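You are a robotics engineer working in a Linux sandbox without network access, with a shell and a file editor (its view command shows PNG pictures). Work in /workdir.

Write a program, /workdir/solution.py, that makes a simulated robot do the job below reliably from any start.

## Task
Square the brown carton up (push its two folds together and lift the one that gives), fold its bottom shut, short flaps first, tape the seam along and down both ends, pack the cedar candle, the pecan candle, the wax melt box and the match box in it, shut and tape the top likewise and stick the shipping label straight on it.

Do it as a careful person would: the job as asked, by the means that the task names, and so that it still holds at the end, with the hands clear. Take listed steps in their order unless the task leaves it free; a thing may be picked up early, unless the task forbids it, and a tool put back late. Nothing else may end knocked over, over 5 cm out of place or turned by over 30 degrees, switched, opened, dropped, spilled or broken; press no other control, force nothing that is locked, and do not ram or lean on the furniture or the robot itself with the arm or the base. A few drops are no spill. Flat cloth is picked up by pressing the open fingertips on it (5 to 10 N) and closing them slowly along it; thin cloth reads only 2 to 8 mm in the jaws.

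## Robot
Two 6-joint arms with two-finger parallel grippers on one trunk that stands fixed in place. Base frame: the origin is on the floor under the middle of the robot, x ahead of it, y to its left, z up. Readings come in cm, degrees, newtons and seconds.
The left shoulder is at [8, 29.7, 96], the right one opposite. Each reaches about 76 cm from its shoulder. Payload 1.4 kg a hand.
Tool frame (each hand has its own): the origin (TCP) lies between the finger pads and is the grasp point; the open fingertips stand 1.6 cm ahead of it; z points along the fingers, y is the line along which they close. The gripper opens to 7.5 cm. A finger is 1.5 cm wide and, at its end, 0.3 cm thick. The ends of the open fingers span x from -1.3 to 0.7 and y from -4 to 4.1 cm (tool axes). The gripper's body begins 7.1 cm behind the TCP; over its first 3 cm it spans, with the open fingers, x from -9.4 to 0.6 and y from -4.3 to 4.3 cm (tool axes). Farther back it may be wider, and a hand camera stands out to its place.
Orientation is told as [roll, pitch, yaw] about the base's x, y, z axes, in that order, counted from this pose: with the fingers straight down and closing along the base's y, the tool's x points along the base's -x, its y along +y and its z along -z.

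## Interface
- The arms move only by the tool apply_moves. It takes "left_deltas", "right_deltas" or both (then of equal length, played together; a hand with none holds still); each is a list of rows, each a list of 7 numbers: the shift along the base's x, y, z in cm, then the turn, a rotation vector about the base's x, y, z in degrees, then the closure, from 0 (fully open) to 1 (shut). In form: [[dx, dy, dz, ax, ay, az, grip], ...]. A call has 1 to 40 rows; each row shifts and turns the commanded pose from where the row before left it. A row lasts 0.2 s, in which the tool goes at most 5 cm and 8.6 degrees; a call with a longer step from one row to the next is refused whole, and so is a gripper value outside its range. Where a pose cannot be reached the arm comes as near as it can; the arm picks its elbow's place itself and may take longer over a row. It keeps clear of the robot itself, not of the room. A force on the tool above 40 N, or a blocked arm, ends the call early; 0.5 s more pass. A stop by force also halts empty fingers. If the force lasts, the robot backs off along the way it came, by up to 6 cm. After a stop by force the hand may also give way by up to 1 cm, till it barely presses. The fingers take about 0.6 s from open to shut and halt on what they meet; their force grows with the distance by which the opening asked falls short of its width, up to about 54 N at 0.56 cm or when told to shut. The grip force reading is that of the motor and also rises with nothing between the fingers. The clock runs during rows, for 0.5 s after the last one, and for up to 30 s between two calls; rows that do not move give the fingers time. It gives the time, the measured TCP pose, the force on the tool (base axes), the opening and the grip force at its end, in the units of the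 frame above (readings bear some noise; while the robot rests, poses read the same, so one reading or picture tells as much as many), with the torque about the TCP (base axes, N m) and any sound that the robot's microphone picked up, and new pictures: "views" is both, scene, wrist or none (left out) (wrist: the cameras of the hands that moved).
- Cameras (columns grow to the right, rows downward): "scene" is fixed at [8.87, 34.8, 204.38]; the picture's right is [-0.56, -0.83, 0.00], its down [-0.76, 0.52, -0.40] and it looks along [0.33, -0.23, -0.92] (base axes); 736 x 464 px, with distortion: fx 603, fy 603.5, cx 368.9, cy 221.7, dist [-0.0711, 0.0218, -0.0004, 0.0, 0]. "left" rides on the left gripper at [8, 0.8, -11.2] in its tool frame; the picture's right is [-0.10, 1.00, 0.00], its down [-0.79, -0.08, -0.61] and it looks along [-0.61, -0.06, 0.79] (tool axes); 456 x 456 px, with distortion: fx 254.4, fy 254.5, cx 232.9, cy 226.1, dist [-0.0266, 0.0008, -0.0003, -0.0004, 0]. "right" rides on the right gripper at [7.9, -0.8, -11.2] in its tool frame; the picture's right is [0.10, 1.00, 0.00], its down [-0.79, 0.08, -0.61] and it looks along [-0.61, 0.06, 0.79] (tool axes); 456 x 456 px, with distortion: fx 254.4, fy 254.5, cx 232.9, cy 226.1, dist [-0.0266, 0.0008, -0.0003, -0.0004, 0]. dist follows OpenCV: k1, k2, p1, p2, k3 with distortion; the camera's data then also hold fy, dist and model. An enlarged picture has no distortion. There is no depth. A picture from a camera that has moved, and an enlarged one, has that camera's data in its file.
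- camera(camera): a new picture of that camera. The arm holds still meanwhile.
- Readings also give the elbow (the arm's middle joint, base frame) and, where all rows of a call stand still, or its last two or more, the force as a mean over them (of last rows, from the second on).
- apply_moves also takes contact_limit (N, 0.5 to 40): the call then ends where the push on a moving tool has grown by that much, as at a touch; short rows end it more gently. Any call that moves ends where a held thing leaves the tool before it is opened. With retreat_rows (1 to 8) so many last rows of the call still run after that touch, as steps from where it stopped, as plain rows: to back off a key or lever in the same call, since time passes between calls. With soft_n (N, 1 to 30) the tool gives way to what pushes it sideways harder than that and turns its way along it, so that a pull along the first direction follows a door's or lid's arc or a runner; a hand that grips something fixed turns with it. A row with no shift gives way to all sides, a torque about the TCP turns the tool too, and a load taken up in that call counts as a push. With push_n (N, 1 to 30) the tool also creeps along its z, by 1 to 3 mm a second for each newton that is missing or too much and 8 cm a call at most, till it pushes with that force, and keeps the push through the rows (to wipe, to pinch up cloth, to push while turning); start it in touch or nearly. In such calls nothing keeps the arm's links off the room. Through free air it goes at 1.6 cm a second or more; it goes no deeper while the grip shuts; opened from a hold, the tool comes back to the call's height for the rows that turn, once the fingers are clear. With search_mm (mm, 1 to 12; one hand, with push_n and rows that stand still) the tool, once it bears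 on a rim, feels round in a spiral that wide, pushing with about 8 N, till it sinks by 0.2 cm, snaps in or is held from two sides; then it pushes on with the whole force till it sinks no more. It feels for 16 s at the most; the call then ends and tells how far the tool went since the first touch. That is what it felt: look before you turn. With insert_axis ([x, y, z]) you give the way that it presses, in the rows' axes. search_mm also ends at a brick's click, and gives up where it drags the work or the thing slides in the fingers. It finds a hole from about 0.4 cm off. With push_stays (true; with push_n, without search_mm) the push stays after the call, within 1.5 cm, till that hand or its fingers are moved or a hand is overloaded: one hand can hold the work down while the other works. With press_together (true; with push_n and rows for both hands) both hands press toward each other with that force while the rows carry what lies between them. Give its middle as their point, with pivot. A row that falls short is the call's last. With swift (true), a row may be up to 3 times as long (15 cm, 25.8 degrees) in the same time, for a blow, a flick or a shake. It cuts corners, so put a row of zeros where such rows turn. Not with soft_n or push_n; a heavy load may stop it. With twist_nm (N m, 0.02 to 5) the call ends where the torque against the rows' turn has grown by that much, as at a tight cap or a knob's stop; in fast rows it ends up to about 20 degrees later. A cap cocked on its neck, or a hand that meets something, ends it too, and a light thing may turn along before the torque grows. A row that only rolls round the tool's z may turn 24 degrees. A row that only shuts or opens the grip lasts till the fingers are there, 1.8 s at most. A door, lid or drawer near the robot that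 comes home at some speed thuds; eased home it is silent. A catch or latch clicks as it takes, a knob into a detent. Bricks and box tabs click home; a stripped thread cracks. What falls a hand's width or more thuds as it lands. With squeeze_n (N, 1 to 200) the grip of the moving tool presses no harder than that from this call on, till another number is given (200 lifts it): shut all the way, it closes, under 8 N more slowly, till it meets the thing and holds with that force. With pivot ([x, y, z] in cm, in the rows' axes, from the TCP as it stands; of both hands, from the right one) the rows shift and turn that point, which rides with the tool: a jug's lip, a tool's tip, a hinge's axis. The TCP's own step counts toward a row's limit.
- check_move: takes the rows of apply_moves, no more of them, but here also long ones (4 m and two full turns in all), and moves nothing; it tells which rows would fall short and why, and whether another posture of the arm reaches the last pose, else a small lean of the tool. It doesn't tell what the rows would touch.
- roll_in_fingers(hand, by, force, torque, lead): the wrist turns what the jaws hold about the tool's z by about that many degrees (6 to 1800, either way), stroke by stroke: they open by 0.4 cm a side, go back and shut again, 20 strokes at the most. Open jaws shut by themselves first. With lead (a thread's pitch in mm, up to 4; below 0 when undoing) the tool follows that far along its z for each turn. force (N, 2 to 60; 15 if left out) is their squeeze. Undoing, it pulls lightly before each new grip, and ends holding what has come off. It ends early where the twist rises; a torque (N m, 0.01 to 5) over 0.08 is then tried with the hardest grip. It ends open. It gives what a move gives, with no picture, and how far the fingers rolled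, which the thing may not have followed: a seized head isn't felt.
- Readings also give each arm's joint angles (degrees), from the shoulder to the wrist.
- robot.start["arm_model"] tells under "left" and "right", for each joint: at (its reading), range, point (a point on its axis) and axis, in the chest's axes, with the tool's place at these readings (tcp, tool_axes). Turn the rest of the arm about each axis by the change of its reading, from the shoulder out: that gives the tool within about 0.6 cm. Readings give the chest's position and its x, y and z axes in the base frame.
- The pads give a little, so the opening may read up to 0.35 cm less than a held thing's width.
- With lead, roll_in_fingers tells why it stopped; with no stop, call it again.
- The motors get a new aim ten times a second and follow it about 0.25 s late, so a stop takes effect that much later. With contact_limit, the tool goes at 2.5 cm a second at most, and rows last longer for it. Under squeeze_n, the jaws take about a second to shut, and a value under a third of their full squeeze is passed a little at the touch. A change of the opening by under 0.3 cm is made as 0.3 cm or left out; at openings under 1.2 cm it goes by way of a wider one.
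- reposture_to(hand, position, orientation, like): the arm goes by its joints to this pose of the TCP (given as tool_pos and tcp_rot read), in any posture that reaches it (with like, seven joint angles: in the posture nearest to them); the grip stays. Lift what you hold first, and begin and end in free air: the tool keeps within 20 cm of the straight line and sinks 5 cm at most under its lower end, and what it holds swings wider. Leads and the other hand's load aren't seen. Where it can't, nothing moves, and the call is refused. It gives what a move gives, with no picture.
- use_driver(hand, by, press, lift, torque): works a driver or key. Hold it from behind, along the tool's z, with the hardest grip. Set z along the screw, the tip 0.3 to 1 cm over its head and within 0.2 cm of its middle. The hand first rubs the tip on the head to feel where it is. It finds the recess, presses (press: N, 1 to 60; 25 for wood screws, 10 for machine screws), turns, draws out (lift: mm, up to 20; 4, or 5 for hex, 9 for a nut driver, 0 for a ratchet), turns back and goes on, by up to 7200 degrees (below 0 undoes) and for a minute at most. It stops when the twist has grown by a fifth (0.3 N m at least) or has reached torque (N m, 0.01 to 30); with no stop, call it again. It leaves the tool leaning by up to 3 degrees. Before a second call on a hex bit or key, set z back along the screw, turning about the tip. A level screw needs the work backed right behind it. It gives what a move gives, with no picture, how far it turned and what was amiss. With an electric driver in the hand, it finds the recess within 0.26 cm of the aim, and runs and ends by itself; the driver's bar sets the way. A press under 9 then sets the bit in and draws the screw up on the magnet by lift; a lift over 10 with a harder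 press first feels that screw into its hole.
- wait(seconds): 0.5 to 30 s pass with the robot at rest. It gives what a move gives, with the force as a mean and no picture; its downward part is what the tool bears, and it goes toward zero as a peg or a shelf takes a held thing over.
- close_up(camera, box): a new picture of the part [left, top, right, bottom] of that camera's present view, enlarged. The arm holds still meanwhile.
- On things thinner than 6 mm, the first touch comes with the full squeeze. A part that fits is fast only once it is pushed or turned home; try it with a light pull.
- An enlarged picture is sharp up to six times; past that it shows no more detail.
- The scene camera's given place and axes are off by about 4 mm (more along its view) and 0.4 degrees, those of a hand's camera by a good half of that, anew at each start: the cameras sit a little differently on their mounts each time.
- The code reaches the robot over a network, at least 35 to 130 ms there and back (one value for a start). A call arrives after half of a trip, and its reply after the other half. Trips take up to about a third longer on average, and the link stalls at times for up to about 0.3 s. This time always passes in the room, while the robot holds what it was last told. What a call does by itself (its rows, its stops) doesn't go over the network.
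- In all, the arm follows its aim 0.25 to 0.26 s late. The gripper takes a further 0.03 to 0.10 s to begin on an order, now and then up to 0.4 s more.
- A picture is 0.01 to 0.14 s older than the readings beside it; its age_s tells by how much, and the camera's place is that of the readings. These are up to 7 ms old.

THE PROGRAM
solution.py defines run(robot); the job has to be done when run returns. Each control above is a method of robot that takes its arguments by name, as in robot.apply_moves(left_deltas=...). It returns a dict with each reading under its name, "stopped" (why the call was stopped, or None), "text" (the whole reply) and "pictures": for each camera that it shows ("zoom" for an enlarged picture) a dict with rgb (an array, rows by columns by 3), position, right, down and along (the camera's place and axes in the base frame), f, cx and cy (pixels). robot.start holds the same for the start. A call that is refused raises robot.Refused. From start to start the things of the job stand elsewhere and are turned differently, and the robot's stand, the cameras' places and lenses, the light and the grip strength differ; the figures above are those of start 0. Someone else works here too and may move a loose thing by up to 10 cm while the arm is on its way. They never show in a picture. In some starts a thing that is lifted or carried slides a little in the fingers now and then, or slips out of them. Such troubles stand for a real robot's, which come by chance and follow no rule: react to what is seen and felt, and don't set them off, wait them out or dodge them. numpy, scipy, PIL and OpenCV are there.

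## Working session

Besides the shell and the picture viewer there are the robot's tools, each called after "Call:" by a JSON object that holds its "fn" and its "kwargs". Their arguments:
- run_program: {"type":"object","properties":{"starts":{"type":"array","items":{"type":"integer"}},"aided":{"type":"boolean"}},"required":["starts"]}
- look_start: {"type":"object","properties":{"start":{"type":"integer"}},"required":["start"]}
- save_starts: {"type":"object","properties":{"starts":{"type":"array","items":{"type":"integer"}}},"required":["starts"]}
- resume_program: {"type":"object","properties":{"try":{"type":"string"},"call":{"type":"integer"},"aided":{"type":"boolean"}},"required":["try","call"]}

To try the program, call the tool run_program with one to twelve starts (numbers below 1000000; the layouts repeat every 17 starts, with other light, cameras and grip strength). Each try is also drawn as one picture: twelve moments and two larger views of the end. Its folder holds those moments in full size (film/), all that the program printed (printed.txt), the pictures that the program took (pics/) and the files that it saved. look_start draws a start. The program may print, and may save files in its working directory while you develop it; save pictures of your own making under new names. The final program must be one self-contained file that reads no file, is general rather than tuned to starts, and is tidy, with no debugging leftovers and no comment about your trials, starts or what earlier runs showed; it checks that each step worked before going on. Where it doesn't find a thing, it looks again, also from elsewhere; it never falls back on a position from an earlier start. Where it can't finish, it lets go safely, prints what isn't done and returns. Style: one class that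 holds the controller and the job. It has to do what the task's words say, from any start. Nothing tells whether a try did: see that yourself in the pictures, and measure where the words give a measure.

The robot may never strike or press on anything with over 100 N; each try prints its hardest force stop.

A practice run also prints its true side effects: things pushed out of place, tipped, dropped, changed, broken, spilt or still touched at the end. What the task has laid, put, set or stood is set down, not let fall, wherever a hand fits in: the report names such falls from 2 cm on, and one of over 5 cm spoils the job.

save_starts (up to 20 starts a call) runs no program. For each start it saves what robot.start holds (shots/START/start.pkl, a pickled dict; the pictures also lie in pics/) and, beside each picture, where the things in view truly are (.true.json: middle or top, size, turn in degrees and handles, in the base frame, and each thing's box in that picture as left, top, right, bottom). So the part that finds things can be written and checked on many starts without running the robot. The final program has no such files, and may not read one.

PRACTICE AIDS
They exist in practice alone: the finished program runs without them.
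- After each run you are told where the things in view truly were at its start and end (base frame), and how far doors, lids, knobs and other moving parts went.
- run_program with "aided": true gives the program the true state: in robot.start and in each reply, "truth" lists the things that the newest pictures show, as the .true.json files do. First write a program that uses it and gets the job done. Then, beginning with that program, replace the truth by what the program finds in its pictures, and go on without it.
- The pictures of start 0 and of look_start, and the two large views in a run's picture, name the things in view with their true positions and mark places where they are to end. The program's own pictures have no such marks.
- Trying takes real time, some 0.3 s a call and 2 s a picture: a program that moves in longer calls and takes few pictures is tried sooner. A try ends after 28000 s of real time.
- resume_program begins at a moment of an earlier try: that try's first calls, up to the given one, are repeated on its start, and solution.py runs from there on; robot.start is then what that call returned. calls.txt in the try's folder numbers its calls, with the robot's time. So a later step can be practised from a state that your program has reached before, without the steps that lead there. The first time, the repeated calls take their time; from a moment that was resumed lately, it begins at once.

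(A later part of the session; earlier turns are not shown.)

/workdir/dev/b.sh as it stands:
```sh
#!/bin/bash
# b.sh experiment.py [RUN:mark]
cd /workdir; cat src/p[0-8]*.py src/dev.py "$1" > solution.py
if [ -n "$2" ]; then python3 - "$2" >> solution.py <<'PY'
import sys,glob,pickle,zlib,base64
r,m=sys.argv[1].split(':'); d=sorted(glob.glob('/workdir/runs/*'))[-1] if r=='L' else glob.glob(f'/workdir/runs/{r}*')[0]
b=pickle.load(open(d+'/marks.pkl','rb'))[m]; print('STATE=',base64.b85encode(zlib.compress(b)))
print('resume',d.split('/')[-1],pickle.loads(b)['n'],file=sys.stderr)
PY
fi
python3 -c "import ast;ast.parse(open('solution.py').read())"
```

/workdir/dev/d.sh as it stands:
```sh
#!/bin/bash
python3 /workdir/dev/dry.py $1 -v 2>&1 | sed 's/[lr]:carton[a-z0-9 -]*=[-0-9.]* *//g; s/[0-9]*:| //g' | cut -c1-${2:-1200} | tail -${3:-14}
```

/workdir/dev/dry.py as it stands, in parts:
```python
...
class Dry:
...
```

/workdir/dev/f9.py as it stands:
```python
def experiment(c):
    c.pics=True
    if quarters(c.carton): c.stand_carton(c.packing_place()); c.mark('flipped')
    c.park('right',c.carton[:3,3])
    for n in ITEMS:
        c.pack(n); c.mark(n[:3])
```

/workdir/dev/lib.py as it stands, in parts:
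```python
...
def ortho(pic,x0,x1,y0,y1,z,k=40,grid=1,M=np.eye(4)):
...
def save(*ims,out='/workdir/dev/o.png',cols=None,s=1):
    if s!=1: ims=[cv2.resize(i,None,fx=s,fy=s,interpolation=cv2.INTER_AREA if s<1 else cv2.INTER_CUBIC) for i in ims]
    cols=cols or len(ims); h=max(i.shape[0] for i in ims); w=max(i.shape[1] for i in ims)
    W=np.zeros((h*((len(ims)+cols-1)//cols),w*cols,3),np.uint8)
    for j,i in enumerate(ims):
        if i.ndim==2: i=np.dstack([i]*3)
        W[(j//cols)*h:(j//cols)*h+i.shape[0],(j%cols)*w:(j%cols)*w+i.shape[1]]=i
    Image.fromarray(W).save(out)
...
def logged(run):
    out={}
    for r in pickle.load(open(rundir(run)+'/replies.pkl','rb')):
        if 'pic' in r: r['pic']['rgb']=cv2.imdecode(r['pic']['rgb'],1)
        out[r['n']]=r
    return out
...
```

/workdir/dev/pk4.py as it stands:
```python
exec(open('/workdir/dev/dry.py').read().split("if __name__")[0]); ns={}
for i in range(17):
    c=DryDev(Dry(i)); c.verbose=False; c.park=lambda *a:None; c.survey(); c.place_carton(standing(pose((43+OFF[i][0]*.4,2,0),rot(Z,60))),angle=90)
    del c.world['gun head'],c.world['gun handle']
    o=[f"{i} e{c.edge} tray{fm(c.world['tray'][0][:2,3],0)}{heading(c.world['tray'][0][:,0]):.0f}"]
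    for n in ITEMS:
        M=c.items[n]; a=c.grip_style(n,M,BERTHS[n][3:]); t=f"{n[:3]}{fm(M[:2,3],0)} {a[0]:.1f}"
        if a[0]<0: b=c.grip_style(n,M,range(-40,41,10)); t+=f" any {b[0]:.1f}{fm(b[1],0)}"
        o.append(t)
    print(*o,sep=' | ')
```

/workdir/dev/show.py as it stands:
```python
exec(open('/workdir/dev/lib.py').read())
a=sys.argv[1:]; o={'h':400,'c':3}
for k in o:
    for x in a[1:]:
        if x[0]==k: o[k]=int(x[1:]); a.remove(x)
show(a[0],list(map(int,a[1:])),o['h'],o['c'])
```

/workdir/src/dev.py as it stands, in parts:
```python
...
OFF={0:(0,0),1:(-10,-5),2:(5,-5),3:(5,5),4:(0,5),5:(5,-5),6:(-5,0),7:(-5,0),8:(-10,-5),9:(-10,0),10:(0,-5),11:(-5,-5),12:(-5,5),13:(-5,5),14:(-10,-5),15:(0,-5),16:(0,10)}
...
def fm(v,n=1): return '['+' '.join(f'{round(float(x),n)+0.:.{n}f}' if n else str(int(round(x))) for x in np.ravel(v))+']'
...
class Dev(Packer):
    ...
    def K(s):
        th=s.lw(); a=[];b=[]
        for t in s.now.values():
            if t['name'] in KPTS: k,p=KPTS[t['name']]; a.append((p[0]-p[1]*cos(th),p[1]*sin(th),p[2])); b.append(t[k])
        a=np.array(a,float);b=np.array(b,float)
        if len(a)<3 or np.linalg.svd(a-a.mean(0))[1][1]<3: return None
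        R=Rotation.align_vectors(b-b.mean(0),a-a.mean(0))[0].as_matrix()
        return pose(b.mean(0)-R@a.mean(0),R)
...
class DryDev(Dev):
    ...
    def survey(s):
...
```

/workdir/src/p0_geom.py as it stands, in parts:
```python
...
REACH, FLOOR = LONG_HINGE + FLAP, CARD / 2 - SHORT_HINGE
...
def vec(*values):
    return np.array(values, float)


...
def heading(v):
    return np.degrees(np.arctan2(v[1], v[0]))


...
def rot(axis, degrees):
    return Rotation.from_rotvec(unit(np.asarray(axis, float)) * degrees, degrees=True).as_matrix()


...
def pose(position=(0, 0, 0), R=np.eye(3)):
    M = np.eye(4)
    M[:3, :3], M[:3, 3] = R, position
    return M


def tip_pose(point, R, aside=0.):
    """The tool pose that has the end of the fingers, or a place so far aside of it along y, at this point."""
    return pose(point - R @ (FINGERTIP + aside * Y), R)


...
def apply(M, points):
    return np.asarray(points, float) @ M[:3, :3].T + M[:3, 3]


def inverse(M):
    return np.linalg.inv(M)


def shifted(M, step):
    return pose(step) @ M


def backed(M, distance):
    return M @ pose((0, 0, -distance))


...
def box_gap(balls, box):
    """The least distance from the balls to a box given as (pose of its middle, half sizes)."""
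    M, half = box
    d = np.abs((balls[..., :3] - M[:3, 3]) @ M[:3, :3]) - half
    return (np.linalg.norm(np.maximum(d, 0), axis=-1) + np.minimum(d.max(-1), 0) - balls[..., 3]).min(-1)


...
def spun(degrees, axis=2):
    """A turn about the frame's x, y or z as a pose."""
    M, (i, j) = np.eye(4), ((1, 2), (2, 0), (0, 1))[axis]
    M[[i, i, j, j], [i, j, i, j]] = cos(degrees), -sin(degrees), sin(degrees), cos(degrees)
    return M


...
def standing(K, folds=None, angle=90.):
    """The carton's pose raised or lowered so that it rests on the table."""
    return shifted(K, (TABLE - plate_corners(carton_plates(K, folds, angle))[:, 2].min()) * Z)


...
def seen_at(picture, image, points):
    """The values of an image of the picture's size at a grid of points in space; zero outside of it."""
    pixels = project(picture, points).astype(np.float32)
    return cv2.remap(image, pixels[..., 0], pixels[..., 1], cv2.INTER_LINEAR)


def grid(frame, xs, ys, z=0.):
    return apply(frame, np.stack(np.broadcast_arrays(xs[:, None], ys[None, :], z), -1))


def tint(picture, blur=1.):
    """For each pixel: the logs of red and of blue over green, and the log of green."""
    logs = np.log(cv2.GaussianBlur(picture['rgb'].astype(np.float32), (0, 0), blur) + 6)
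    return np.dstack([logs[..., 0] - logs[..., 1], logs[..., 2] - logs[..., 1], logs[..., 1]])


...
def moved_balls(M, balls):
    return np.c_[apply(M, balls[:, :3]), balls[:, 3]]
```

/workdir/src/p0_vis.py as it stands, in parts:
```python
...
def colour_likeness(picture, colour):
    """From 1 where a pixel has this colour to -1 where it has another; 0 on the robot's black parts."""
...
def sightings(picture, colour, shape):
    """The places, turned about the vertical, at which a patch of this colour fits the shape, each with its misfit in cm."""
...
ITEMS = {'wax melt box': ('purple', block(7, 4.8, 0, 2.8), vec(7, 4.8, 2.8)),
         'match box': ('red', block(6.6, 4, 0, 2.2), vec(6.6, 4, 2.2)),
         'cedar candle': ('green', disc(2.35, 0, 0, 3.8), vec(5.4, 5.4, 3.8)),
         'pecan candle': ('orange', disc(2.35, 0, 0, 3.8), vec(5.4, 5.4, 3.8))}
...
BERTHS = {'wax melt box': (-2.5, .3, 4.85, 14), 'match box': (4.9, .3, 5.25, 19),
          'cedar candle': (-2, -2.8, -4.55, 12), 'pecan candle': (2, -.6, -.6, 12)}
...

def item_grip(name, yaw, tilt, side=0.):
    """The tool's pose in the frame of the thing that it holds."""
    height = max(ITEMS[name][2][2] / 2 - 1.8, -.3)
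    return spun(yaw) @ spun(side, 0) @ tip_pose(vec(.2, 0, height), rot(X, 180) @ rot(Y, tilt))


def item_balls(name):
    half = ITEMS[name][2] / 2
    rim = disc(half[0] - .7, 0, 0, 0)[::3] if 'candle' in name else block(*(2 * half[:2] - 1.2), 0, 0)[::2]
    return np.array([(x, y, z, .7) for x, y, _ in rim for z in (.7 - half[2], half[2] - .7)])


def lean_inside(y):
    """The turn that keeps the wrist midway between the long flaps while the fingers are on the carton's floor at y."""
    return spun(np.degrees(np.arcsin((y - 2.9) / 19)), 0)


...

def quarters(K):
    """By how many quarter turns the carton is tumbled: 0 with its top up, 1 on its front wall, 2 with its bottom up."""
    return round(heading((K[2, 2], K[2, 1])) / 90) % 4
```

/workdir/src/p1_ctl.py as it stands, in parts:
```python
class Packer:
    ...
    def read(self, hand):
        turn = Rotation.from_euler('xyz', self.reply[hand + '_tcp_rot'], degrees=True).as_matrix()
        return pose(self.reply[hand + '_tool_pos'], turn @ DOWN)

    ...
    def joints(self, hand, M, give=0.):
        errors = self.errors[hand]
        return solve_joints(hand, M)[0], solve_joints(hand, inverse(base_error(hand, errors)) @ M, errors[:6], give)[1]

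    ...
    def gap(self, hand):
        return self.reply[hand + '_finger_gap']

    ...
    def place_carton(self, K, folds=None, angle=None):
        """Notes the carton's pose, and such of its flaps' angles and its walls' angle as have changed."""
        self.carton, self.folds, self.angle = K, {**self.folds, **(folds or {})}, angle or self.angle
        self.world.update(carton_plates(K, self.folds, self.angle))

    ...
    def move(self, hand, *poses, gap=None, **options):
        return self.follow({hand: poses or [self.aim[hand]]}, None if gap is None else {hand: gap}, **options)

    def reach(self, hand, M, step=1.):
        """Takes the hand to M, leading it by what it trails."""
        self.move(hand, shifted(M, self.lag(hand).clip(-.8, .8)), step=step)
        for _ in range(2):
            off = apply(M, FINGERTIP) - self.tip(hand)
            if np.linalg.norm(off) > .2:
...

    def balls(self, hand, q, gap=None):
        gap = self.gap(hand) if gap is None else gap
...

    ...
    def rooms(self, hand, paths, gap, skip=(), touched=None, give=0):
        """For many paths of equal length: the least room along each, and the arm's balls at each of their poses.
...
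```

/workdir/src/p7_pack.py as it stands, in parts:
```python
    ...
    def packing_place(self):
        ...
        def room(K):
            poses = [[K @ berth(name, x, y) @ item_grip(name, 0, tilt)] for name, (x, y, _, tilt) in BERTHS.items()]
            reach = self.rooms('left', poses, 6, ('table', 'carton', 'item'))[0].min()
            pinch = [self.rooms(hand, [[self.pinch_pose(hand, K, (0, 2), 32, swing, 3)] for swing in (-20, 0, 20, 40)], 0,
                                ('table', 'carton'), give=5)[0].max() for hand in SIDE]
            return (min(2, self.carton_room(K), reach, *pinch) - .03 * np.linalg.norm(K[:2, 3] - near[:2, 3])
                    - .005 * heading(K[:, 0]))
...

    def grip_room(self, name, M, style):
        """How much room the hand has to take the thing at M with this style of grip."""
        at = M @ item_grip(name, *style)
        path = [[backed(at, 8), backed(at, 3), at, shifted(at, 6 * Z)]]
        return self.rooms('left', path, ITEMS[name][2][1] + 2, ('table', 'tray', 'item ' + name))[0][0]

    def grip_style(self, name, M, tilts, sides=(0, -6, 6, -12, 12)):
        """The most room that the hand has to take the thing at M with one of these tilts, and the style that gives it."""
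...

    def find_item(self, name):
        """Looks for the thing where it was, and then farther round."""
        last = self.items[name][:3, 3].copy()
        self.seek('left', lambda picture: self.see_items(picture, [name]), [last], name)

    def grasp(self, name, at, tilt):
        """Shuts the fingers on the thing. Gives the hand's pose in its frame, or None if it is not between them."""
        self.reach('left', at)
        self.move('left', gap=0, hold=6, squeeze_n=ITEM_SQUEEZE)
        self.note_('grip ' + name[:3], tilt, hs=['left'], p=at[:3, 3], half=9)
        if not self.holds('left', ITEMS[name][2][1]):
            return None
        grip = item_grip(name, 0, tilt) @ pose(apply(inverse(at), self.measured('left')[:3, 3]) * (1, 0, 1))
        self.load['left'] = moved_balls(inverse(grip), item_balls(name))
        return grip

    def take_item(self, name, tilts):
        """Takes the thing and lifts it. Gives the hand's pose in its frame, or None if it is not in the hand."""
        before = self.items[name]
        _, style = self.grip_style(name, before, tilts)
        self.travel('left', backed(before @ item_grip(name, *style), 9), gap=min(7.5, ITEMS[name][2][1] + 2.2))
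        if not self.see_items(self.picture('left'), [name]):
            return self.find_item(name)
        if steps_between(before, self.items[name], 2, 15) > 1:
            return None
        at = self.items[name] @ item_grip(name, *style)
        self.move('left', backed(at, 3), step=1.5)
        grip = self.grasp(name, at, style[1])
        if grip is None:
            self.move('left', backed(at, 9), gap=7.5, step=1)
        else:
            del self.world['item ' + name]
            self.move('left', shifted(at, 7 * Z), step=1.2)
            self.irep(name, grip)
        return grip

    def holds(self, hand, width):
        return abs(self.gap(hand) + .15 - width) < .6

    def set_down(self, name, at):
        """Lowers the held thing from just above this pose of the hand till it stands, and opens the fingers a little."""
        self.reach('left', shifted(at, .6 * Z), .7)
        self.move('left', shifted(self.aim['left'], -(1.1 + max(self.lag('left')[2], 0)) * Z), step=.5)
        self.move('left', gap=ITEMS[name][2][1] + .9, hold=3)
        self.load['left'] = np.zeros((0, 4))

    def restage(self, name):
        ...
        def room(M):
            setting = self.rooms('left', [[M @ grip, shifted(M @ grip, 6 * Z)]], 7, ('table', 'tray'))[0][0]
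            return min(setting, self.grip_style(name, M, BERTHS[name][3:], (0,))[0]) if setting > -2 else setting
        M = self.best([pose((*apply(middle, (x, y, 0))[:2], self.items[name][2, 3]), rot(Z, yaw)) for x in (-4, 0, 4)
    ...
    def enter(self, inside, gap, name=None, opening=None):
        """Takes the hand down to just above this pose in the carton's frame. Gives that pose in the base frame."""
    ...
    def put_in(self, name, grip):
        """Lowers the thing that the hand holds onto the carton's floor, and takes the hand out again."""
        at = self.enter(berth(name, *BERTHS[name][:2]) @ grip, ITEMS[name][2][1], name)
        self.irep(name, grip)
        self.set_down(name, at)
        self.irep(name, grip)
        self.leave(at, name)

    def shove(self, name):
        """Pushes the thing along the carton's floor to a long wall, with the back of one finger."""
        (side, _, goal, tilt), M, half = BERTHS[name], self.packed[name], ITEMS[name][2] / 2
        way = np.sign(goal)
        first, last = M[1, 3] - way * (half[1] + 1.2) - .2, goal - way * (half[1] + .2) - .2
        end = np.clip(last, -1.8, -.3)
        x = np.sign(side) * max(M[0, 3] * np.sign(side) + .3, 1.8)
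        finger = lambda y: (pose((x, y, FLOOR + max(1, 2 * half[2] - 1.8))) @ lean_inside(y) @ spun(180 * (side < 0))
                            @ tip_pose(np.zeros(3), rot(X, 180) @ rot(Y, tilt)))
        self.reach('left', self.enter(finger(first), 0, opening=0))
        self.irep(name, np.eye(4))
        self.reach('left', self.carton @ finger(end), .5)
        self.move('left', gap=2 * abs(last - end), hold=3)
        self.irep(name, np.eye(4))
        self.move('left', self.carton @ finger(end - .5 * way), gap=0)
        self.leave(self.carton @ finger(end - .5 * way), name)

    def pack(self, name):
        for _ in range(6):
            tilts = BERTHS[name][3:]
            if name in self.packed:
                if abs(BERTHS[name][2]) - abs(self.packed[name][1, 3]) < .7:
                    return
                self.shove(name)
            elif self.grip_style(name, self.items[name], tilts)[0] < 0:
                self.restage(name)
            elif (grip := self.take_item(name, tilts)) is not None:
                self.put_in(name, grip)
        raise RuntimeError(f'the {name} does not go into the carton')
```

```bash
cd /workdir && cat > dev/pk5.py <<'E'
exec(open('/workdir/dev/dry.py').read().split("if __name__")[0]); ns={}
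for i in (0,2,3,5):
    c=DryDev(Dry(i)); c.verbose=False; c.park=lambda *a:None; c.survey(); c.place_carton(standing(pose((43+OFF[i][0]*.4,2,0),rot(Z,60))),angle=90)
    del c.world['gun head'],c.world['gun handle']
    n='wax melt box'; M=c.items[n]
    for yaw,sg in ((0,1),(180,-1)):
      for tilt in (14,0,-14,-28):
        o=[]
        for side in (6,12,16,20,24):
            at=M@item_grip(n,yaw,tilt,sg*side); q,m=c.joints('left',at); b=c.balls('left',q,6.6)
            g=min((box_gap(b,box),k) for k,box in c.world.items() if k not in('table','tray','item '+n))
            o.append(f"s{side}: m{m:.0f} {g[1][-9:]}{g[0]:.1f}")
        print(i,yaw,tilt,*o,sep=' | ')
E
python3 dev/pk5.py
```

```text
0 | 0 | 14 | s6: m33 an candle0.6 | s12: m33 an candle0.3 | s16: m33 an candle0.1 | s20: m33 an candle-0.0 | s24: m33 an candle-0.3
0 | 0 | 0 | s6: m28 an candle0.6 | s12: m28 an candle0.2 | s16: m28 an candle0.1 | s20: m28 an candle-0.0 | s24: m28 an candle-0.2
0 | 0 | -14 | s6: m22 an candle0.6 | s12: m22 an candle0.2 | s16: m22 an candle0.0 | s20: m22 an candle-0.3 | s24: m22 an candle-0.4
0 | 0 | -28 | s6: m16 an candle0.6 | s12: m16 an candle0.2 | s16: m15 an candle0.0 | s20: m15 an candle-0.2 | s24: m15 an candle-0.6
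0 | 180 | 14 | s6: m22 an candle0.6 | s12: m38 an candle0.3 | s16: m44 an candle0.1 | s20: m44 an candle-0.0 | s24: m44 an candle-0.3
0 | 180 | 0 | s6: m30 an candle0.6 | s12: m38 an candle0.2 | s16: m38 an candle0.1 | s20: m38 an candle-0.0 | s24: m38 an candle-0.2
0 | 180 | -14 | s6: m33 an candle0.6 | s12: m33 an candle0.2 | s16: m33 an candle0.0 | s20: m33 an candle-0.3 | s24: m33 an candle-0.4
0 | 180 | -28 | s6: m28 an candle0.6 | s12: m28 an candle0.2 | s16: m28 an candle0.0 | s20: m27 an candle-0.2 | s24: m28 an candle-0.6
2 | 0 | 14 | s6: m-28 an candle-0.7 | s12: m9 an candle0.3 | s16: m27 an candle0.1 | s20: m27 an candle-0.0 | s24: m27 an candle-0.3
2 | 0 | 0 | s6: m-33 an candle-0.5 | s12: m6 an candle0.2 | s16: m22 an candle0.1 | s20: m22 an candle-0.0 | s24: m22 an candle-0.2
2 | 0 | -14 | s6: m-48 an candle-1.4 | s12: m-8 an candle0.2 | s16: m17 an candle0.0 | s20: m17 an candle-0.3 | s24: m17 an candle-0.4
2 | 0 | -28 | s6: m-73 an candle-2.2 | s12: m-35 an candle-1.2 | s16: m-10 an candle-0.1 | s20: m10 an candle-0.2 | s24: m10 an candle-0.6
2 | 180 | 14 | s6: m-82 an candle-2.0 | s12: m-47 an candle-1.3 | s16: m-23 an candle-0.9 | s20: m-0 on left 1-0.2 | s24: m22 on left 1-0.6
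2 | 180 | 0 | s6: m-55 an candle-1.8 | s12: m-17 an candle-0.3 | s16: m9 an candle0.1 | s20: m34 an candle-0.0 | s24: m42 an candle-0.2
2 | 180 | -14 | s6: m-37 an candle-0.7 | s12: m3 an candle0.2 | s16: m30 an candle0.0 | s20: m38 an candle-0.3 | s24: m38 an candle-0.4
2 | 180 | -28 | s6: m-27 an candle-0.7 | s12: m12 an candle0.2 | s16: m34 an candle0.0 | s20: m34 an candle-0.2 | s24: m34 an candle-0.6
3 | 0 | 14 | s6: m-39 an candle-0.8 | s12: m-2 an candle0.3 | s16: m22 an candle0.1 | s20: m39 an candle-0.0 | s24: m39 an candle-0.3
3 | 0 | 0 | s6: m-25 an candle-0.3 | s12: m14 an candle0.2 | s16: m34 an candle0.1 | s20: m34 an candle-0.0 | s24: m34 an candle-0.2
3 | 0 | -14 | s6: m-21 an candle-0.2 | s12: m20 an candle0.2 | s16: m29 an candle0.0 | s20: m29 an candle-0.3 | s24: m29 an candle-0.4
3 | 0 | -28 | s6: m-27 an candle-0.7 | s12: m13 an candle0.2 | s16: m24 an candle0.0 | s20: m24 an candle-0.2 | s24: m24 an candle-0.6
3 | 180 | 14 | s6: m-31 an candle-0.7 | s12: m6 an candle0.3 | s16: m30 an candle0.1 | s20: m36 an candle-0.0 | s24: m36 an candle-0.3
3 | 180 | 0 | s6: m-22 an candle-0.2 | s12: m18 an candle0.2 | s16: m31 an candle0.1 | s20: m31 an candle-0.0 | s24: m31 an candle-0.2
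3 | 180 | -14 | s6: m-22 an candle-0.3 | s12: m18 an candle0.2 | s16: m26 an candle0.0 | s20: m26 an candle-0.3 | s24: m26 an candle-0.4
3 | 180 | -28 | s6: m-33 an candle-0.8 | s12: m6 an candle0.2 | s16: m20 an candle0.0 | s20: m20 an candle-0.2 | s24: m20 an candle-0.6
5 | 0 | 14 | s6: m-13 an candle0.2 | s12: m25 an candle0.3 | s16: m28 an candle0.1 | s20: m28 an candle-0.0 | s24: m28 an candle-0.3
5 | 0 | 0 | s6: m-16 an candle0.1 | s12: m23 an candle0.3 | s16: m23 an candle0.1 | s20: m23 an candle-0.0 | s24: m23 an candle-0.2
5 | 0 | -14 | s6: m-29 an candle-0.4 | s12: m11 an candle0.2 | s16: m18 rton left-0.2 | s20: m18 rton left-0.7 | s24: m18 rton left-1.1
5 | 0 | -28 | s6: m-52 an candle-1.7 | s12: m-14 an candle-0.2 | s16: m11 an candle0.0 | s20: m11 an candle-0.2 | s24: m11 an candle-0.6
5 | 180 | 14 | s6: m-61 an candle-2.1 | s12: m-25 on left 1-1.0 | s16: m-2 on left 1-0.7 | s20: m21 on left 1-1.3 | s24: m39 on left 1-1.9
5 | 180 | 0 | s6: m-35 an candle-0.6 | s12: m3 an candle0.3 | s16: m29 an candle0.1 | s20: m42 an candle-0.0 | s24: m41 an candle-0.2
5 | 180 | -14 | s6: m-19 an candle-0.1 | s12: m22 an candle0.2 | s16: m37 an candle0.0 | s20: m37 an candle-0.3 | s24: m37 an candle-0.4
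5 | 180 | -28 | s6: m-11 an candle0.4 | s12: m29 an candle0.2 | s16: m33 an candle0.0 | s20: m32 an candle-0.2 | s24: m32 an candle-0.6
```

```bash
cd /workdir && python3 - <<'E'
s=open('src/p0_vis.py').read()
a=s.index("def lean_inside"); b=s.index("def quarters")
s=s[:a]+'''def lean_inside(name, y):
    """The hand's lean to its side that keeps the wrist midway between the long flaps while the fingers are at y."""
    return np.sign(BERTHS[name][0]) * np.degrees(np.arcsin((y - 2.9) / 19))


def fingers_inside(name, x, y, height):
    """The tool's pose in the carton's frame, turned as for this thing's berth, with the fingertips over the floor there."""
    side, _, _, tilt = BERTHS[name]
    return (pose((x, y, FLOOR + height)) @ spun(180 * (side < 0)) @ spun(lean_inside(name, y), 0)
            @ tip_pose(np.zeros(3), rot(X, 180) @ rot(Y, tilt)))


def berth(name, grip):
    """The tool's pose in the carton's frame as the thing, held with this grip, meets the floor at its berth."""
    x, y, *_ = BERTHS[name]
    hand = fingers_inside(name, x, y, 0)
    balls = moved_balls(hand @ inverse(grip), item_balls(name))
    return shifted(hand, np.r_[(x, y) - balls[:, :2].mean(0), FLOOR - (balls[:, 2] - balls[:, 3]).min()])


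'''+s[b:]
open('src/p0_vis.py','w').write(s)
s=open('src/p7_pack.py').read()
s=s.replace("poses = [[K @ berth(name, x, y) @ item_grip(name, 0, tilt)] for name, (x, y, _, tilt) in BERTHS.items()]","poses = [[K @ fingers_inside(name, BERTHS[name][0], y, 1)] for name in ITEMS for y in (-3.5, .8)]")
a=s.index("    def grip_room"); b=s.index("    def find_item")
s=s[:a]+'''    def grip_style(self, name, M, tilts):
        """The most room that the hand has to take the thing at M with one of these tilts, and the style that gives it."""
        styles = np.array(list(itertools.product(range(0, 360, 10 if 'candle' in name else 180), tilts, range(-16, 17, 4))))
        paths = [[backed(at, 8), backed(at, 3), at, shifted(at, 6 * Z)] for style in styles for at in [M @ item_grip(name, *style)]]
        room = lambda *skip: self.rooms('left', paths, ITEMS[name][2][1] + 1.8, ('table', 'tray', *skip))[0]
        score = (np.minimum(room('item').clip(max=1.5), room('item ' + name) + 1.2) - .03 * np.abs(styles[:, 2])
                 - .02 * np.abs(styles[:, 2] - lean_inside(name, BERTHS[name][1])))
        return score.max(), styles[score.argmax()]

'''+s[b:]
s=s.replace("def grasp(self, name, at, tilt):","def grasp(self, name, at, style):").replace("name[:3], tilt, hs","name[:3], style, hs").replace("grip = item_grip(name, 0, tilt) @","grip = item_grip(name, 0, *style[1:]) @").replace("self.grasp(name, at, style[1])","self.grasp(name, at, style)")
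s=s.replace("gap=min(7.5, ITEMS[name][2][1] + 2.2))","gap=ITEMS[name][2][1] + 1.9)")
s=s.replace("self.grip_style(name, M, BERTHS[name][3:], (0,))[0]","self.grip_style(name, M, BERTHS[name][3:])[0]")
s=s.replace("at = self.enter(berth(name, *BERTHS[name][:2]) @ grip,","at = self.enter(berth(name, grip),")
s=s.replace("return abs(self.gap(hand) + .15 - width) < .6","return -.7 < self.gap(hand) - width < .9")
s=s.replace("self.move('left', gap=ITEMS[name][2][1] + .9, hold=3)","self.move('left', gap=max(self.gap('left'), ITEMS[name][2][1]) + .9, hold=3)")
open('src/p7_pack.py','w').write(s)
E
dev/b.sh dev/f9.py 066:flipped && dev/d.sh 5 900 8; python3 dev/pk4.py | grep -n any | cut -c1-200
```

```text
    with contextlib.redirect_stdout(sys.stdout if '-v' in sys.argv else io.StringIO()): ns['run'](d)
                                                                                        ~~~~~~~~~^^^
  File "<string>", line 2007, in run
  File "<string>", line 2038, in experiment
  File "<string>", line 1892, in pack
  File "<string>", line 1878, in shove
  File "<string>", line 1876, in <lambda>
TypeError: lean_inside() missing 1 required positional argument: 'y'
9:8 e20 tray[35 23]-11 | wax[40 26] 1.3 | mat[30 20] -1.4 any -0.2[180 -10 0] | ced[31 28] 1.2 | pec[38 18] 1.1
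11:10 e30 tray[55 26]171 | wax[50 23] -62.1 any 1.3[0 -40 0] | mat[61 30] -55.3 any 1.3[0 -40 0] | ced[59 22] 1.1 | pec[52 31] 1.3
13:12 e25 tray[47 36]163 | wax[42 34] 1.3 | mat[52 39] -29.8 any 1.3[0 -40 0] | ced[50 31] 1.2 | pec[44 41] 1.3resume 066_start5 359
```

```bash
cd /workdir && python3 - <<'E'
s=open('src/p7_pack.py').read()
a=s.index("        finger = lambda y:"); b=s.index("        self.reach('left', self.enter(finger")
s=s[:a]+"        finger = lambda y: fingers_inside(name, x, y, max(1, 2 * half[2] - 1.8))\n"+s[b:]
s=s.replace("- .03 * np.abs(styles[:, 2])\n","- np.abs(styles) @ (0, .01, .03)\n")
s=s.replace("elif self.grip_style(name, self.items[name], tilts)[0] < 0:","elif self.grip_style(name, self.items[name], tilts)[0] < -.5:")
open('src/p7_pack.py','w').write(s)
E
dev/b.sh dev/f9.py 066:flipped && dev/d.sh 5 900 8
```

```text
<in: [] 1.1 1.7 1.8 1.8> <in: [] 0.8 1.7 1.8 1.9> <in: [] 1.1 1.3 1.4 1.4> <in: [] 0.8 1.5 2.4 2.6> <in: [] 0.8 1.3 2.3 2.6> <in: [] 1.0 1.5 2.5 2.7> 
@wax=388 t633 <in: [] 0.3 1.5 2.2 2.1> <in: [] 0.3 1.7 2.1 2.1> <in: [] 0.2 1.5 1.8 1.7> <in: [] 0.2 1.5 2.1 2.5> <in: [] 0.2 1.4 2.3 2.5> <in: [] 0.3 1.6 2.5 2.6> 
@mat=415 t633 <in: [] 0.8 1.5 1.6 1.6> <in: [] 1.0 1.5 1.6 1.6> <in: [] 0.8 1.2 1.2 1.3> <in: [] 0.6 1.4 2.5 2.7> <in: [] 0.8 1.5 2.5 2.7> <in: [] 1.1 2.2 2.6 2.7> 
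@ced=443 t633 <in: [] 0.2 1.3 1.5 1.6> <in: [] 0.4 1.5 1.6 1.6> <in: [] 0.7 1.0 1.1 1.4> 
@pec=459 t633 364:l:item pecan candle=-0.0 | 365:l:item pecan candle=-0.8 l:tray=-0.8 l:table=0.4 | 366:l:item wax melt box=-1.6 l:tray=0.2 | 367:l:tray=0.4 | 374:l:table=0.2 | 375:l:table=0.2 | 392:l:tray=-0.1 | 393:l:item pecan candle=0.1 l:item match box=-1.3 l:tray=-0.1 | 394:l:tray=0.4 | 401:l:table=0.2 | 402:l:table=0.2 | 420:l:item cedar candle=-0.3 | 421:l:item cedar candle=-1.9 | 422:l:tray=0.4 | 429:l:table=0.3 | 430:l:table=0.3 | 447:l:item pecan candle=0.0 | 448:l:item pecan candle=-1.9 | 449:l:tray=0.4 | 456:l:table=0.2 | 457:l:table=0.2 (100 calls)resume 066_start5 359
```

Call:
{"fn": "resume_program", "kwargs": {"try": "066_start5", "call": 359, "aided": true}}

```text
start 5: the program crashed; ended at 825 s after 128 calls; force stops 0; side effects: none; picture: runs/067_start5/film.png
truly, at the start (base frame, cm): brown carton middle [46.2, 3.0, 76.2], turned -92.0 degrees; cedar candle middle [62.0, 29.4, 78.3], turned -91.0 degrees; brown carton inside top [41.7, 3.2, 83.6], turned -92.0 degrees; pecan candle middle [54.0, 20.6, 78.3], turned -91.0 degrees; wax melt box middle [62.0, 20.4, 77.8], turned -91.0 degrees; match box middle [54.0, 29.7, 77.5], turned -91.0 degrees; shipping label middle [49.3, -35.9, 83.5], turned -118.0 degrees; brown carton back bottom flap middle [36.8, -11.1, 77.1], turned to 0.0 degrees (shut 90.0, open 0.0); brown carton back wall middle [45.6, -11.5, 77.1], turned to 178.0 degrees (shut 90.0, open 0.0); brown carton front bottom flap middle [37.5, 3.4, 76.2], turned to 0.0 degrees (shut 90.0, open 0.0); brown carton left bottom flap middle [38.0, 6.6, 76.8], turned to 0.0 degrees (shut 90.0, open 0.0); brown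 carton left wall middle [46.3, 6.3, 76.8], turned to 2.0 degrees (shut 90.0, open 0.0); brown carton back top flap middle [54.3, -11.8, 77.1], turned to 0.0 degrees (shut 90.0, open 0.0); brown carton front top flap middle [55.0, 2.6, 76.2], turned to 0.0 degrees (shut 90.0, open 0.0); brown carton left top flap middle [54.7, 5.9, 76.8], turned to 0.0 degrees (shut 90.0, open 0.0); teal t-shirt middle [49.1, 63.9, 79.1], its own corners (two of the hem, then the upper outer ends) [[45.9, 62.8, 76.9], [48.5, 62.2, 76.1], [54.9, 55.3, 76.1], [46.4, 73.9, 76.2]], the middle of its top edge [53.4, 65.6, 76.2], 21% lying open
truly, at the end (base frame, cm): brown carton middle [50.4, -0.1, 81.2], turned -108.0 degrees; cedar candle middle [62.0, 29.4, 78.3], turned -91.0 degrees; brown carton inside top [43.3, 2.1, 76.8], turned -108.0 degrees; pecan candle middle [54.0, 20.6, 78.3], turned -91.0 degrees; wax melt box middle [37.9, 1.1, 78.1], turned -108.0 degrees; match box middle [40.2, 9.2, 77.8], turned -110.0 degrees; shipping label middle [49.3, -35.9, 83.5], turned -118.0 degrees; brown carton back top flap middle [36.2, 4.5, 90.0], turned to -0.1 degrees (shut 90.0, open 0.0); brown carton right top flap middle [40.0, -8.1, 89.6], turned to -1.2 degrees (shut 90.0, open 0.0); brown carton left top flap middle [46.6, 12.4, 89.6], turned to -1.3 degrees (shut 90.0, open 0.0); brown carton front top flap middle [50.5, -0.2, 90.0], turned to -1.5 degrees (shut 90.0, open 0.0); brown carton back wall middle [36.2, 4.5, 81.2], turned to 89.8 degrees (shut 90.0, open 0.0); brown carton right wall middle [40.0, -8.0, 81.2], turned to 90.2 degrees (shut 90.0, open 0.0); brown carton left wall middle [46.6, 12.4, 81.2], turned to 90.2 degrees (shut 90.0, open 0.0); brown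 carton back bottom flap middle [39.7, 3.4, 76.2], turned to 90.3 degrees (shut 90.0, open 0.0); brown carton right bottom flap middle [41.2, -4.5, 76.6], turned to 90.0 degrees (shut 90.0, open 0.0)
truly, parts that move: brown carton back bottom flap turns from 90 (shut) to 0 (open) degrees: 0 at the start, 0 to 90.6 on the way, 90.3 at the end; brown carton back wall turns from 90 (shut) to 0 (open) degrees: 178 at the start, 89.8 to 178 on the way, 89.8 at the end; brown carton front bottom flap turns from 90 (shut) to 0 (open) degrees: 0 at the start, 0 to 90.5 on the way, 90.3 at the end; brown carton left bottom flap turns from 90 (shut) to 0 (open) degrees: 0 at the start, 0 to 94.4 on the way, 90 at the end; brown carton left wall turns from 90 (shut) to 0 (open) degrees: 2 at the start, 2 to 90.2 on the way, 90.2 at the end; brown carton back top flap turns from 90 (shut) to 0 (open) degrees: 0 at the start, -0.1 to 0 on the way, -0.1 at the end; brown carton front top flap turns from 90 (shut) to 0 (open) degrees: 0 at the start, -5.4 to 1.5 on the way, -1.5 at the end; brown carton left top flap turns from 90 (shut) to 0 (open) degrees: 0 at the start, -1.3 to 7.6 on the way, -1.3 at the end
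#436 mat at [4.8 0.0 -3.2] err [0.6 0.5 0.3] 0 lag [0.0 0.4 -0.5] F [-2 1 1] g4.91 lb90 K[44.0 2.3 81.2]
<in: [] 0.1 1.3 1.7 1.7> #439 saw q0.35/2  err[0.8 0.7 0.0]1,-0 | 
#440 wax?[-2.9 4.7]1=[-2.7 4.9 -3.1]t5 mat[4.9 -0.1]-0=[4.9 0.0 -3.4]t0
<in: [] 0.3 1.6 2.6 2.6> #443 saw q0.40/2  err[0.7 0.5 0.1]1,1 | 
#445 saw q0.40/2  err[0.7 0.5 0.1]1,1 | 
<in: [] 0.1 1.4 2.4 2.5> #452 mat at [4.6 -2.9 -2.2] err [2.9 -1.2 1.3] 0 lag [0.2 0.1 -0.1] F [-3 2 1] g0.0 bb90 rb90 K[44.1 2.3 81.2] x60
#457 mat at [4.9 0.3 -2.2] err [5.2 -3.2 1.2] 0 lag [-1.1 0.6 -0.5] F [2 -1 3] g6.31 ft-5 K[42.3 4.0 81.2] x67
<in: [] 0.3 1.5 1.6 1.6> #461 saw q0.38/2  err[0.9 0.6 0.1]1,-0 | K[43.3 3.0 81.2] x69
#462 wax[-2.8 4.8]0=[-2.7 4.9 -3.1]t5 mat[5.8 3.0]-12=[5.7 3.1 -3.4]t0
<in: [] -0.3 1.3 2.7 2.7> #465 saw q0.41/2  err[0.9 0.7 0.0]2,0 | bb90 K[43.2 3.0 81.2]
#467 saw q0.45/2  err[0.9 0.7 0.0]1,0 | 
<in: [] 0.0 1.2 2.6 2.7> #475 mat at [5.8 -0.2 -1.8] err [3.9 0.8 1.6] 0 lag [-0.6 -0.8 -0.9] F [-1 2 2] g0.0 lt6 rb90 K[43.0 1.8 81.2]
#478 mat at [5.3 -0.5 -1.7] err [6.4 -0.1 1.8] 0 lag [-1.0 -0.5 -1.2] F [0 1 4] g6.27 lt5 K[42.8 1.5 81.2]
<in: [] -0.3 1.2 1.6 1.6> #482 saw q0.40/2  err[0.8 0.5 0.0]-0,-1 | K[43.3 2.2 81.2] x72
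#483 wax?[-2.8 4.8]0=[-2.7 4.8 -3.1]t5 mat?[5.8 3.0]-12=[5.7 5.1 -3.4]t0
#485 wax?[-2.8 4.8]0=[-2.7 4.8 -3.1]t5 mat?[5.8 3.0]-12=[5.7 5.1 -3.4]t0
#487 wax?[-2.8 4.8]0=[-2.7 4.8 -3.1]t5 mat?[5.8 3.0]-12=[5.7 5.1 -3.4]t0
Traceback (most recent call last):
  File "solution.py", line 2006, in run
    try: experiment(c)
         ~~~~~~~~~~^^^
  File "solution.py", line 2037, in experiment
    c.pack(n); c.mark(n[:3])
    ~~~~~~^^^
  File "solution.py", line 1891, in pack
    self.shove(name)
    ~~~~~~~~~~^^^^^^
  File "solution.py", line 1883, in shove
    self.leave(self.carton @ finger(end - .5 * way), name)
    ~~~~~~~~~~^^^^^^^^^^^^^^^^^^^^^^^^^^^^^^^^^^^^^^^^^^^^
  File "solution.py", line 1846, in leave
    self.seek('left', lambda picture: self.see_packed(picture, name), [self.carton[:3, 3]] * 2, name)
    ~~~~~~~~~^^^^^^^^^^^^^^^^^^^^^^^^^^^^^^^^^^^^^^^^^^^^^^^^^^^^^^^^^^^^^^^^^^^^^^^^^^^^^^^^^^^^^^^^
  File "solution.py", line 1207, in seek
    raise RuntimeError(f'the {what} is not to be seen')
RuntimeError: the match box is not to be seen
```

```bash
cd /workdir; head -c 2600 runs/067_start5/printed.txt; python3 dev/show.py 067 440 457 483 485 h380 c4
```

```text
#367 grip wax [180.0 14.0 16.0] |l [63.0 20.9 77.3] F[-1 0 0] g5.2 fb90
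#369 wax at [24.8 -6.5 1.6] err [0.7 1.0 0.2] 1 lag [0.6 0.0 2.2] F [-1 -1 -2] g5.15 
<in: [] 0.9 1.7 1.7 1.8> #372 saw q0.40/2  err[0.7 0.4 0.1]-0,-0 | rb92 K[43.9 2.3 81.2]
#374 saw q0.41/2  err[0.7 0.4 0.1]-0,0 | 
<in: [] 0.8 1.7 1.8 1.8> #379 wax at [-3.0 -0.9 -2.2] err [1.0 0.8 0.1] 3 lag [-0.1 0.1 0.2] F [0 -1 1] g5.15 bb90 lb92
#384 wax at [-2.5 0.1 -2.8] err [1.1 0.6 0.3] 7 lag [0.0 0.2 -0.6] F [-2 0 2] g6.05 rb91 K[44.0 2.2 81.2] x60
<in: [] 0.8 1.2 1.2 1.3> #387 saw q0.44/2  err[0.8 0.4 0.1]-0,-1 | K[44.1 2.2 81.2]
#388 wax[-3.0 -0.2]3=[-2.9 0.0 -3.0]t6
<in: [] 0.8 1.2 2.3 2.7> #391 saw q0.42/2  err[0.8 0.5 0.1]-1,-1 | 
#393 saw q0.43/2  err[0.8 0.6 0.1]-0,-1 | 
<in: [] 0.9 1.3 2.1 2.4> #400 wax at [-2.8 -3.4 -2.1] err [3.8 -1.0 0.9] 6 lag [-0.4 0.2 -0.3] F [-2 1 1] g0.0 bb90 lb92
#405 wax at [-2.9 -0.3 -1.8] err [5.4 -2.4 1.4] 5 lag [-0.3 0.0 -0.2] F [-1 1 1] g4.73 lb91 rb90 K[43.9 2.3 81.2]
<in: [] 0.8 1.7 2.4 2.4> #409 saw q0.43/2  err[0.7 0.4 0.1]0,-0 | K[44.0 2.3 81.2] x59
#410 wax[-2.9 4.7]1=[-2.7 4.9 -3.1]t5

@wax=410 t711 #418 grip mat [0.0 19.0 0.0] |l [54.3 30.6 77.0] F[1 0 2] g3.9 bb90 lb91 K[43.9 2.3 81.2]
#420 mat at [28.5 6.2 1.8] err [0.4 0.6 0.0] 2 lag [0.5 -0.2 1.6] F [1 -1 -1] g3.92 
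<in: [] 0.2 1.5 2.1 2.1> #423 saw q0.38/2  err[0.7 0.5 0.1]1,0 | 
#425 saw q0.39/2  err[0.8 0.5 0.1]1,0 | 
<in: [] 0.2 1.6 2.1 2.1> #430 mat at [4.1 -1.3 -2.0] err [0.4 0.3 0.1] 14 lag [-0.2 0.0 -0.4] F [1 -1 1] g3.92 bb90 rb90
#436 mat at [4.8 0.0 -3.2] err [0.6 0.5 0.3] 0 lag [0.0 0.4 -0.5] F [-2 1 1] g4.91 lb90 K[44.0 2.3 81.2]
<in: [] 0.1 1.3 1.7 1.7> #439 saw q0.35/2  err[0.8 0.7 0.0]1,-0 | 
#440 wax?[-2.9 4.7]1=[-2.7 4.9 -3.1]t5 mat[4.9 -0.1]-0=[4.9 0.0 -3.4]t0
<in: [] 0.3 1.6 2.6 2.6> #443 saw q0.40/2  err[0.7 0.5 0.1]1,1 | 
#445 saw q0.40/2  err[0.7 0.5 0.1]1,1 | 
<in: [] 0.1 1.4 2.4 2.5> #452 mat at [4.6 -2.9 -2.2] err [2.9 -1.2 1.3] 0 lag [0.2 0.1 -0.1] F [-3 2 1] g0.0 bb90 rb90 K[44.1 2.3 81.2] x60
#457 mat at [4.9 0.3 -2.2] err [5.2 -3.2 1.2] 0 lag [-1.1 0.6 -0.5] F [2 -1 3] g6.31 ft-5 K[42.3 4.0 81.2] x67
<in: [] 0.3 1.5 1.6 1.6> #461 saw q0.38/2  err[0.9 0.6 0.1]1,-0 | K[43.3 3.0 81.2] x69
#462 wax[-2.8 4.8]0=[-2.7 4.9 -3.1]t5 mat[5.8 3.0]-12=[5.7 3.1 -3.4]t0
<in: [] -0.3 1.3 2.7 2.7> #465 saw q0.41/2  err[0.9 0.7 0.0]2,0 | bb90 K[43.2 3.0 81.2]
#467 saw q0.45/2  err[0.9 0.7 0.0]1,0 | 
<in: [] 0.0 1.2 2.6 2.7> #475 mat at [5.8 -0.2 -1.8] err [3.9 0.8 1.6] 0 lag [-0.6 -0.8 -0.9] F [-1 2 2] g0.0 lt6 rb90 K[43.0 1.8 81.2]
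#478 mat at [5.3 -0.5 -1.7] err [6.4 -0.1 1.
```

View /workdir/dev/o.png

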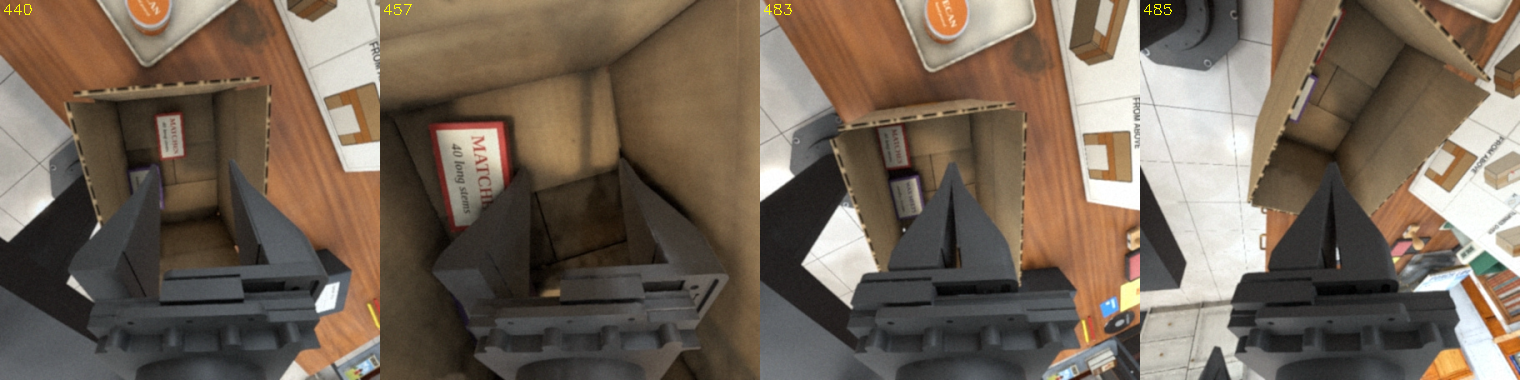

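```bash
cd /workdir && cat > dev/t.py <<'E'
exec(open('/workdir/dev/lib.py').read())
L=logged('067'); M=logged('066'); ims=[]
for r in (L[483],L[462],M[max(n for n in M if 'pic' in M[n])]):
    p=r['pic']; K=r['st']['K']; im=ortho(p,-11,11,-8,8,FLOOR+2.6,20,0,K); ims.append(np.clip(im*2.,0,255).astype(np.uint8))
    t=tint(p,.8); q={**p,'rgb':np.clip(np.dstack([t[...,0]*300,t[...,1]*300+128,0*t[...,0]]),0,255).astype(np.uint8)}; ims.append(ortho(q,-11,11,-8,8,FLOOR+2.6,20,0,K))
    print(fm(apply(inverse(K),p['position'])),[(round(m,2),fm(apply(inverse(K),X_[:3,3])[:2])) for m,X_ in sightings(p,'red',ITEMS['match box'][1]+(K[2,3]+FLOOR)*Z)])
save(*ims,s=.75)
E
python3 dev/t.py
```

```text
[12.7 1.4 29.2] [(np.float64(0.97), '[-60.4 -42.7]'), (np.float64(0.29), '[-54.8 -47.8]'), (np.float64(0.54), '[4.2 4.8]'), (np.float64(0.97), '[-60.4 -42.7]'), (np.float64(0.41), '[4.7 4.5]'), (np.float64(0.97), '[-60.4 -42.7]'), (np.float64(0.36), '[5.0 4.6]'), (np.float64(0.97), '[-60.3 -42.6]'), (np.float64(0.45), '[4.9 4.4]')]
[9.7 -1.3 29.3] [(np.float64(0.3), '[-98.9 -33.6]'), (np.float64(1.07), '[-95.8 -49.1]'), (np.float64(0.69), '[-59.2 -44.8]'), (np.float64(0.06), '[5.8 3.0]'), (np.float64(0.32), '[-98.8 -33.4]'), (np.float64(1.04), '[-96.0 -49.3]'), (np.float64(0.69), '[-59.2 -44.8]'), (np.float64(0.06), '[5.8 3.0]'), (np.float64(0.33), '[-98.6 -33.4]'), (np.float64(0.69), '[-59.2 -44.8]'), (np.float64(0.06), '[5.8 3.0]'), (np.float64(0.69), '[-59.2 -44.8]'), (np.float64(0.08), '[5.8 3.0]')]
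[9.7 2.6 29.7] [(np.float64(0.33), '[-42.4 -53.0]'), (np.float64(0.07), '[4.2 0.4]'), (np.float64(0.07), '[4.2 0.4]'), (np.float64(0.06), '[4.2 0.4]'), (np.float64(0.49), '[5.4 0.2]')]
```

View /workdir/dev/o.png

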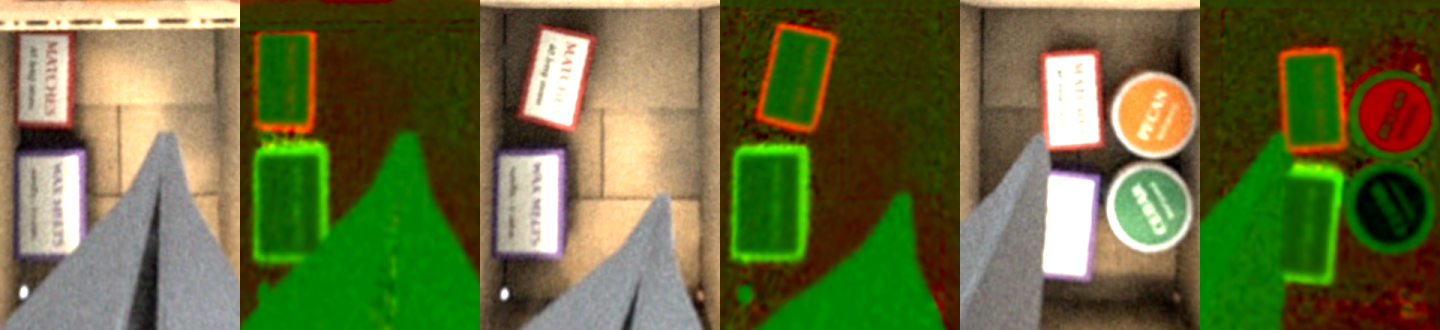

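```bash
cd /workdir && python3 - <<'E'
s=open('src/p0_vis.py').read()
s=s.replace('''def item_grip(name''','''def top_of(picture, name, floor, half):
    """The place on a floor of these half sizes where the picture looks most like the thing's top, and how much (up to 1)."""
    colour, _, size = ITEMS[name]
    xs, ys, steps = (np.arange(-reach, reach + .01, .125) for reach in (*half, 4.5))
    likeness = seen_at(picture, colour_likeness(picture, colour), grid(floor, xs, ys, size[2]))
    found = []
    for yaw in [0] if 'candle' in name else range(-90, 90, 3):
        local = grid(spun(-yaw), steps, steps)[..., :2]
        if 'candle' in name:
            coloured, plain = (np.abs(np.linalg.norm(local, axis=-1) - radius) < .13 for radius in (2.05, 2.57))
        else:
            coloured, plain = (np.abs((size[:2] / 2 - np.abs(local)).min(-1) - depth) < .17 for depth in (.15, .7))
        score = cv2.filter2D(likeness, -1, (coloured / coloured.sum() - plain / plain.sum()) / 2, borderType=cv2.BORDER_REPLICATE)
        i, j = np.unravel_index(score.argmax(), score.shape)
        found.append((score.max(), xs[i], ys[j], yaw))
    score, x, y, yaw = max(found)
    return pose((x, y, size[2] / 2)) @ spun(yaw), score


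def item_grip(name''')
open('src/p0_vis.py','w').write(s)
E
cat > dev/t.py <<'E'
exec(open('/workdir/dev/lib.py').read())
L=logged('067'); M=logged('066'); ims=[]
for r in (L[388],L[410],L[440],L[462],L[483],L[485],M[389],M[417],M[460],M[max(n for n in M if 'pic' in M[n])]):
    p=r['pic']; K=r['st']['K']; T={t['name']:t for t in r.get('truth',[])}; o=[]
    for n in ITEMS:
        P,sc=top_of(p,n,K@pose(FLOOR*Z),(11,8)); tr=apply(inverse(K),vec(*T[n]['centre'])+(.7,.5,0))[:2] if n in T else vec(99,99)
        o.append(f"{n[:3]} {sc:.2f}"+(f" e{fm(P[:2,3]-tr)}{heading(P[:,0]):.0f}" if abs(tr[0])<11 else ''))
    print(r['n'],*o,sep=' | ')
E
time python3 dev/t.py
```

```text
388 | wax 0.65 e[-0.2 -0.2]3 | mat 0.18 | ced 0.19 | pec 0.18
410 | wax 0.63 e[-0.2 -0.3]0 | mat 0.17 | ced 0.08 | pec 0.16
440 | wax 0.19 e[1.4 1.9]-84 | mat 0.89 e[0.2 -0.1]0 | ced 0.17 | pec 0.26
462 | wax 0.58 e[0.4 -0.4]0 | mat 0.94 e[0.2 -0.1]-12 | ced 0.12 | pec 0.26
483 | wax 0.50 e[0.4 -0.2]0 | mat 0.71 e[0.0 -0.1]-3 | ced 0.15 | pec 0.19
485 | wax 0.17 e[-0.1 -0.1]3 | mat 0.35 e[-0.1 0.1]-3 | ced 0.11 | pec 0.19
389 | wax 0.16 | mat 0.17 | ced 0.81 e[0.1 -0.1]0 | pec 0.19
417 | wax 0.18 | mat 0.19 | ced 0.93 e[0.3 -0.1]0 | pec 0.88 e[-0.1 -0.2]0
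460 | wax 0.63 e[-0.3 -0.1]-6 | mat 0.18 | ced 0.82 e[0.0 -0.2]0 | pec 0.64 e[-0.4 -0.1]0
488 | wax 0.33 e[0.2 -0.2]-6 | mat 0.94 e[-0.1 -0.1]3 | ced 0.94 e[0.2 -0.1]0 | pec 0.76 e[0.0 -0.1]0
real	0m6.083s
user	0m6.004s
sys	0m0.259s
```

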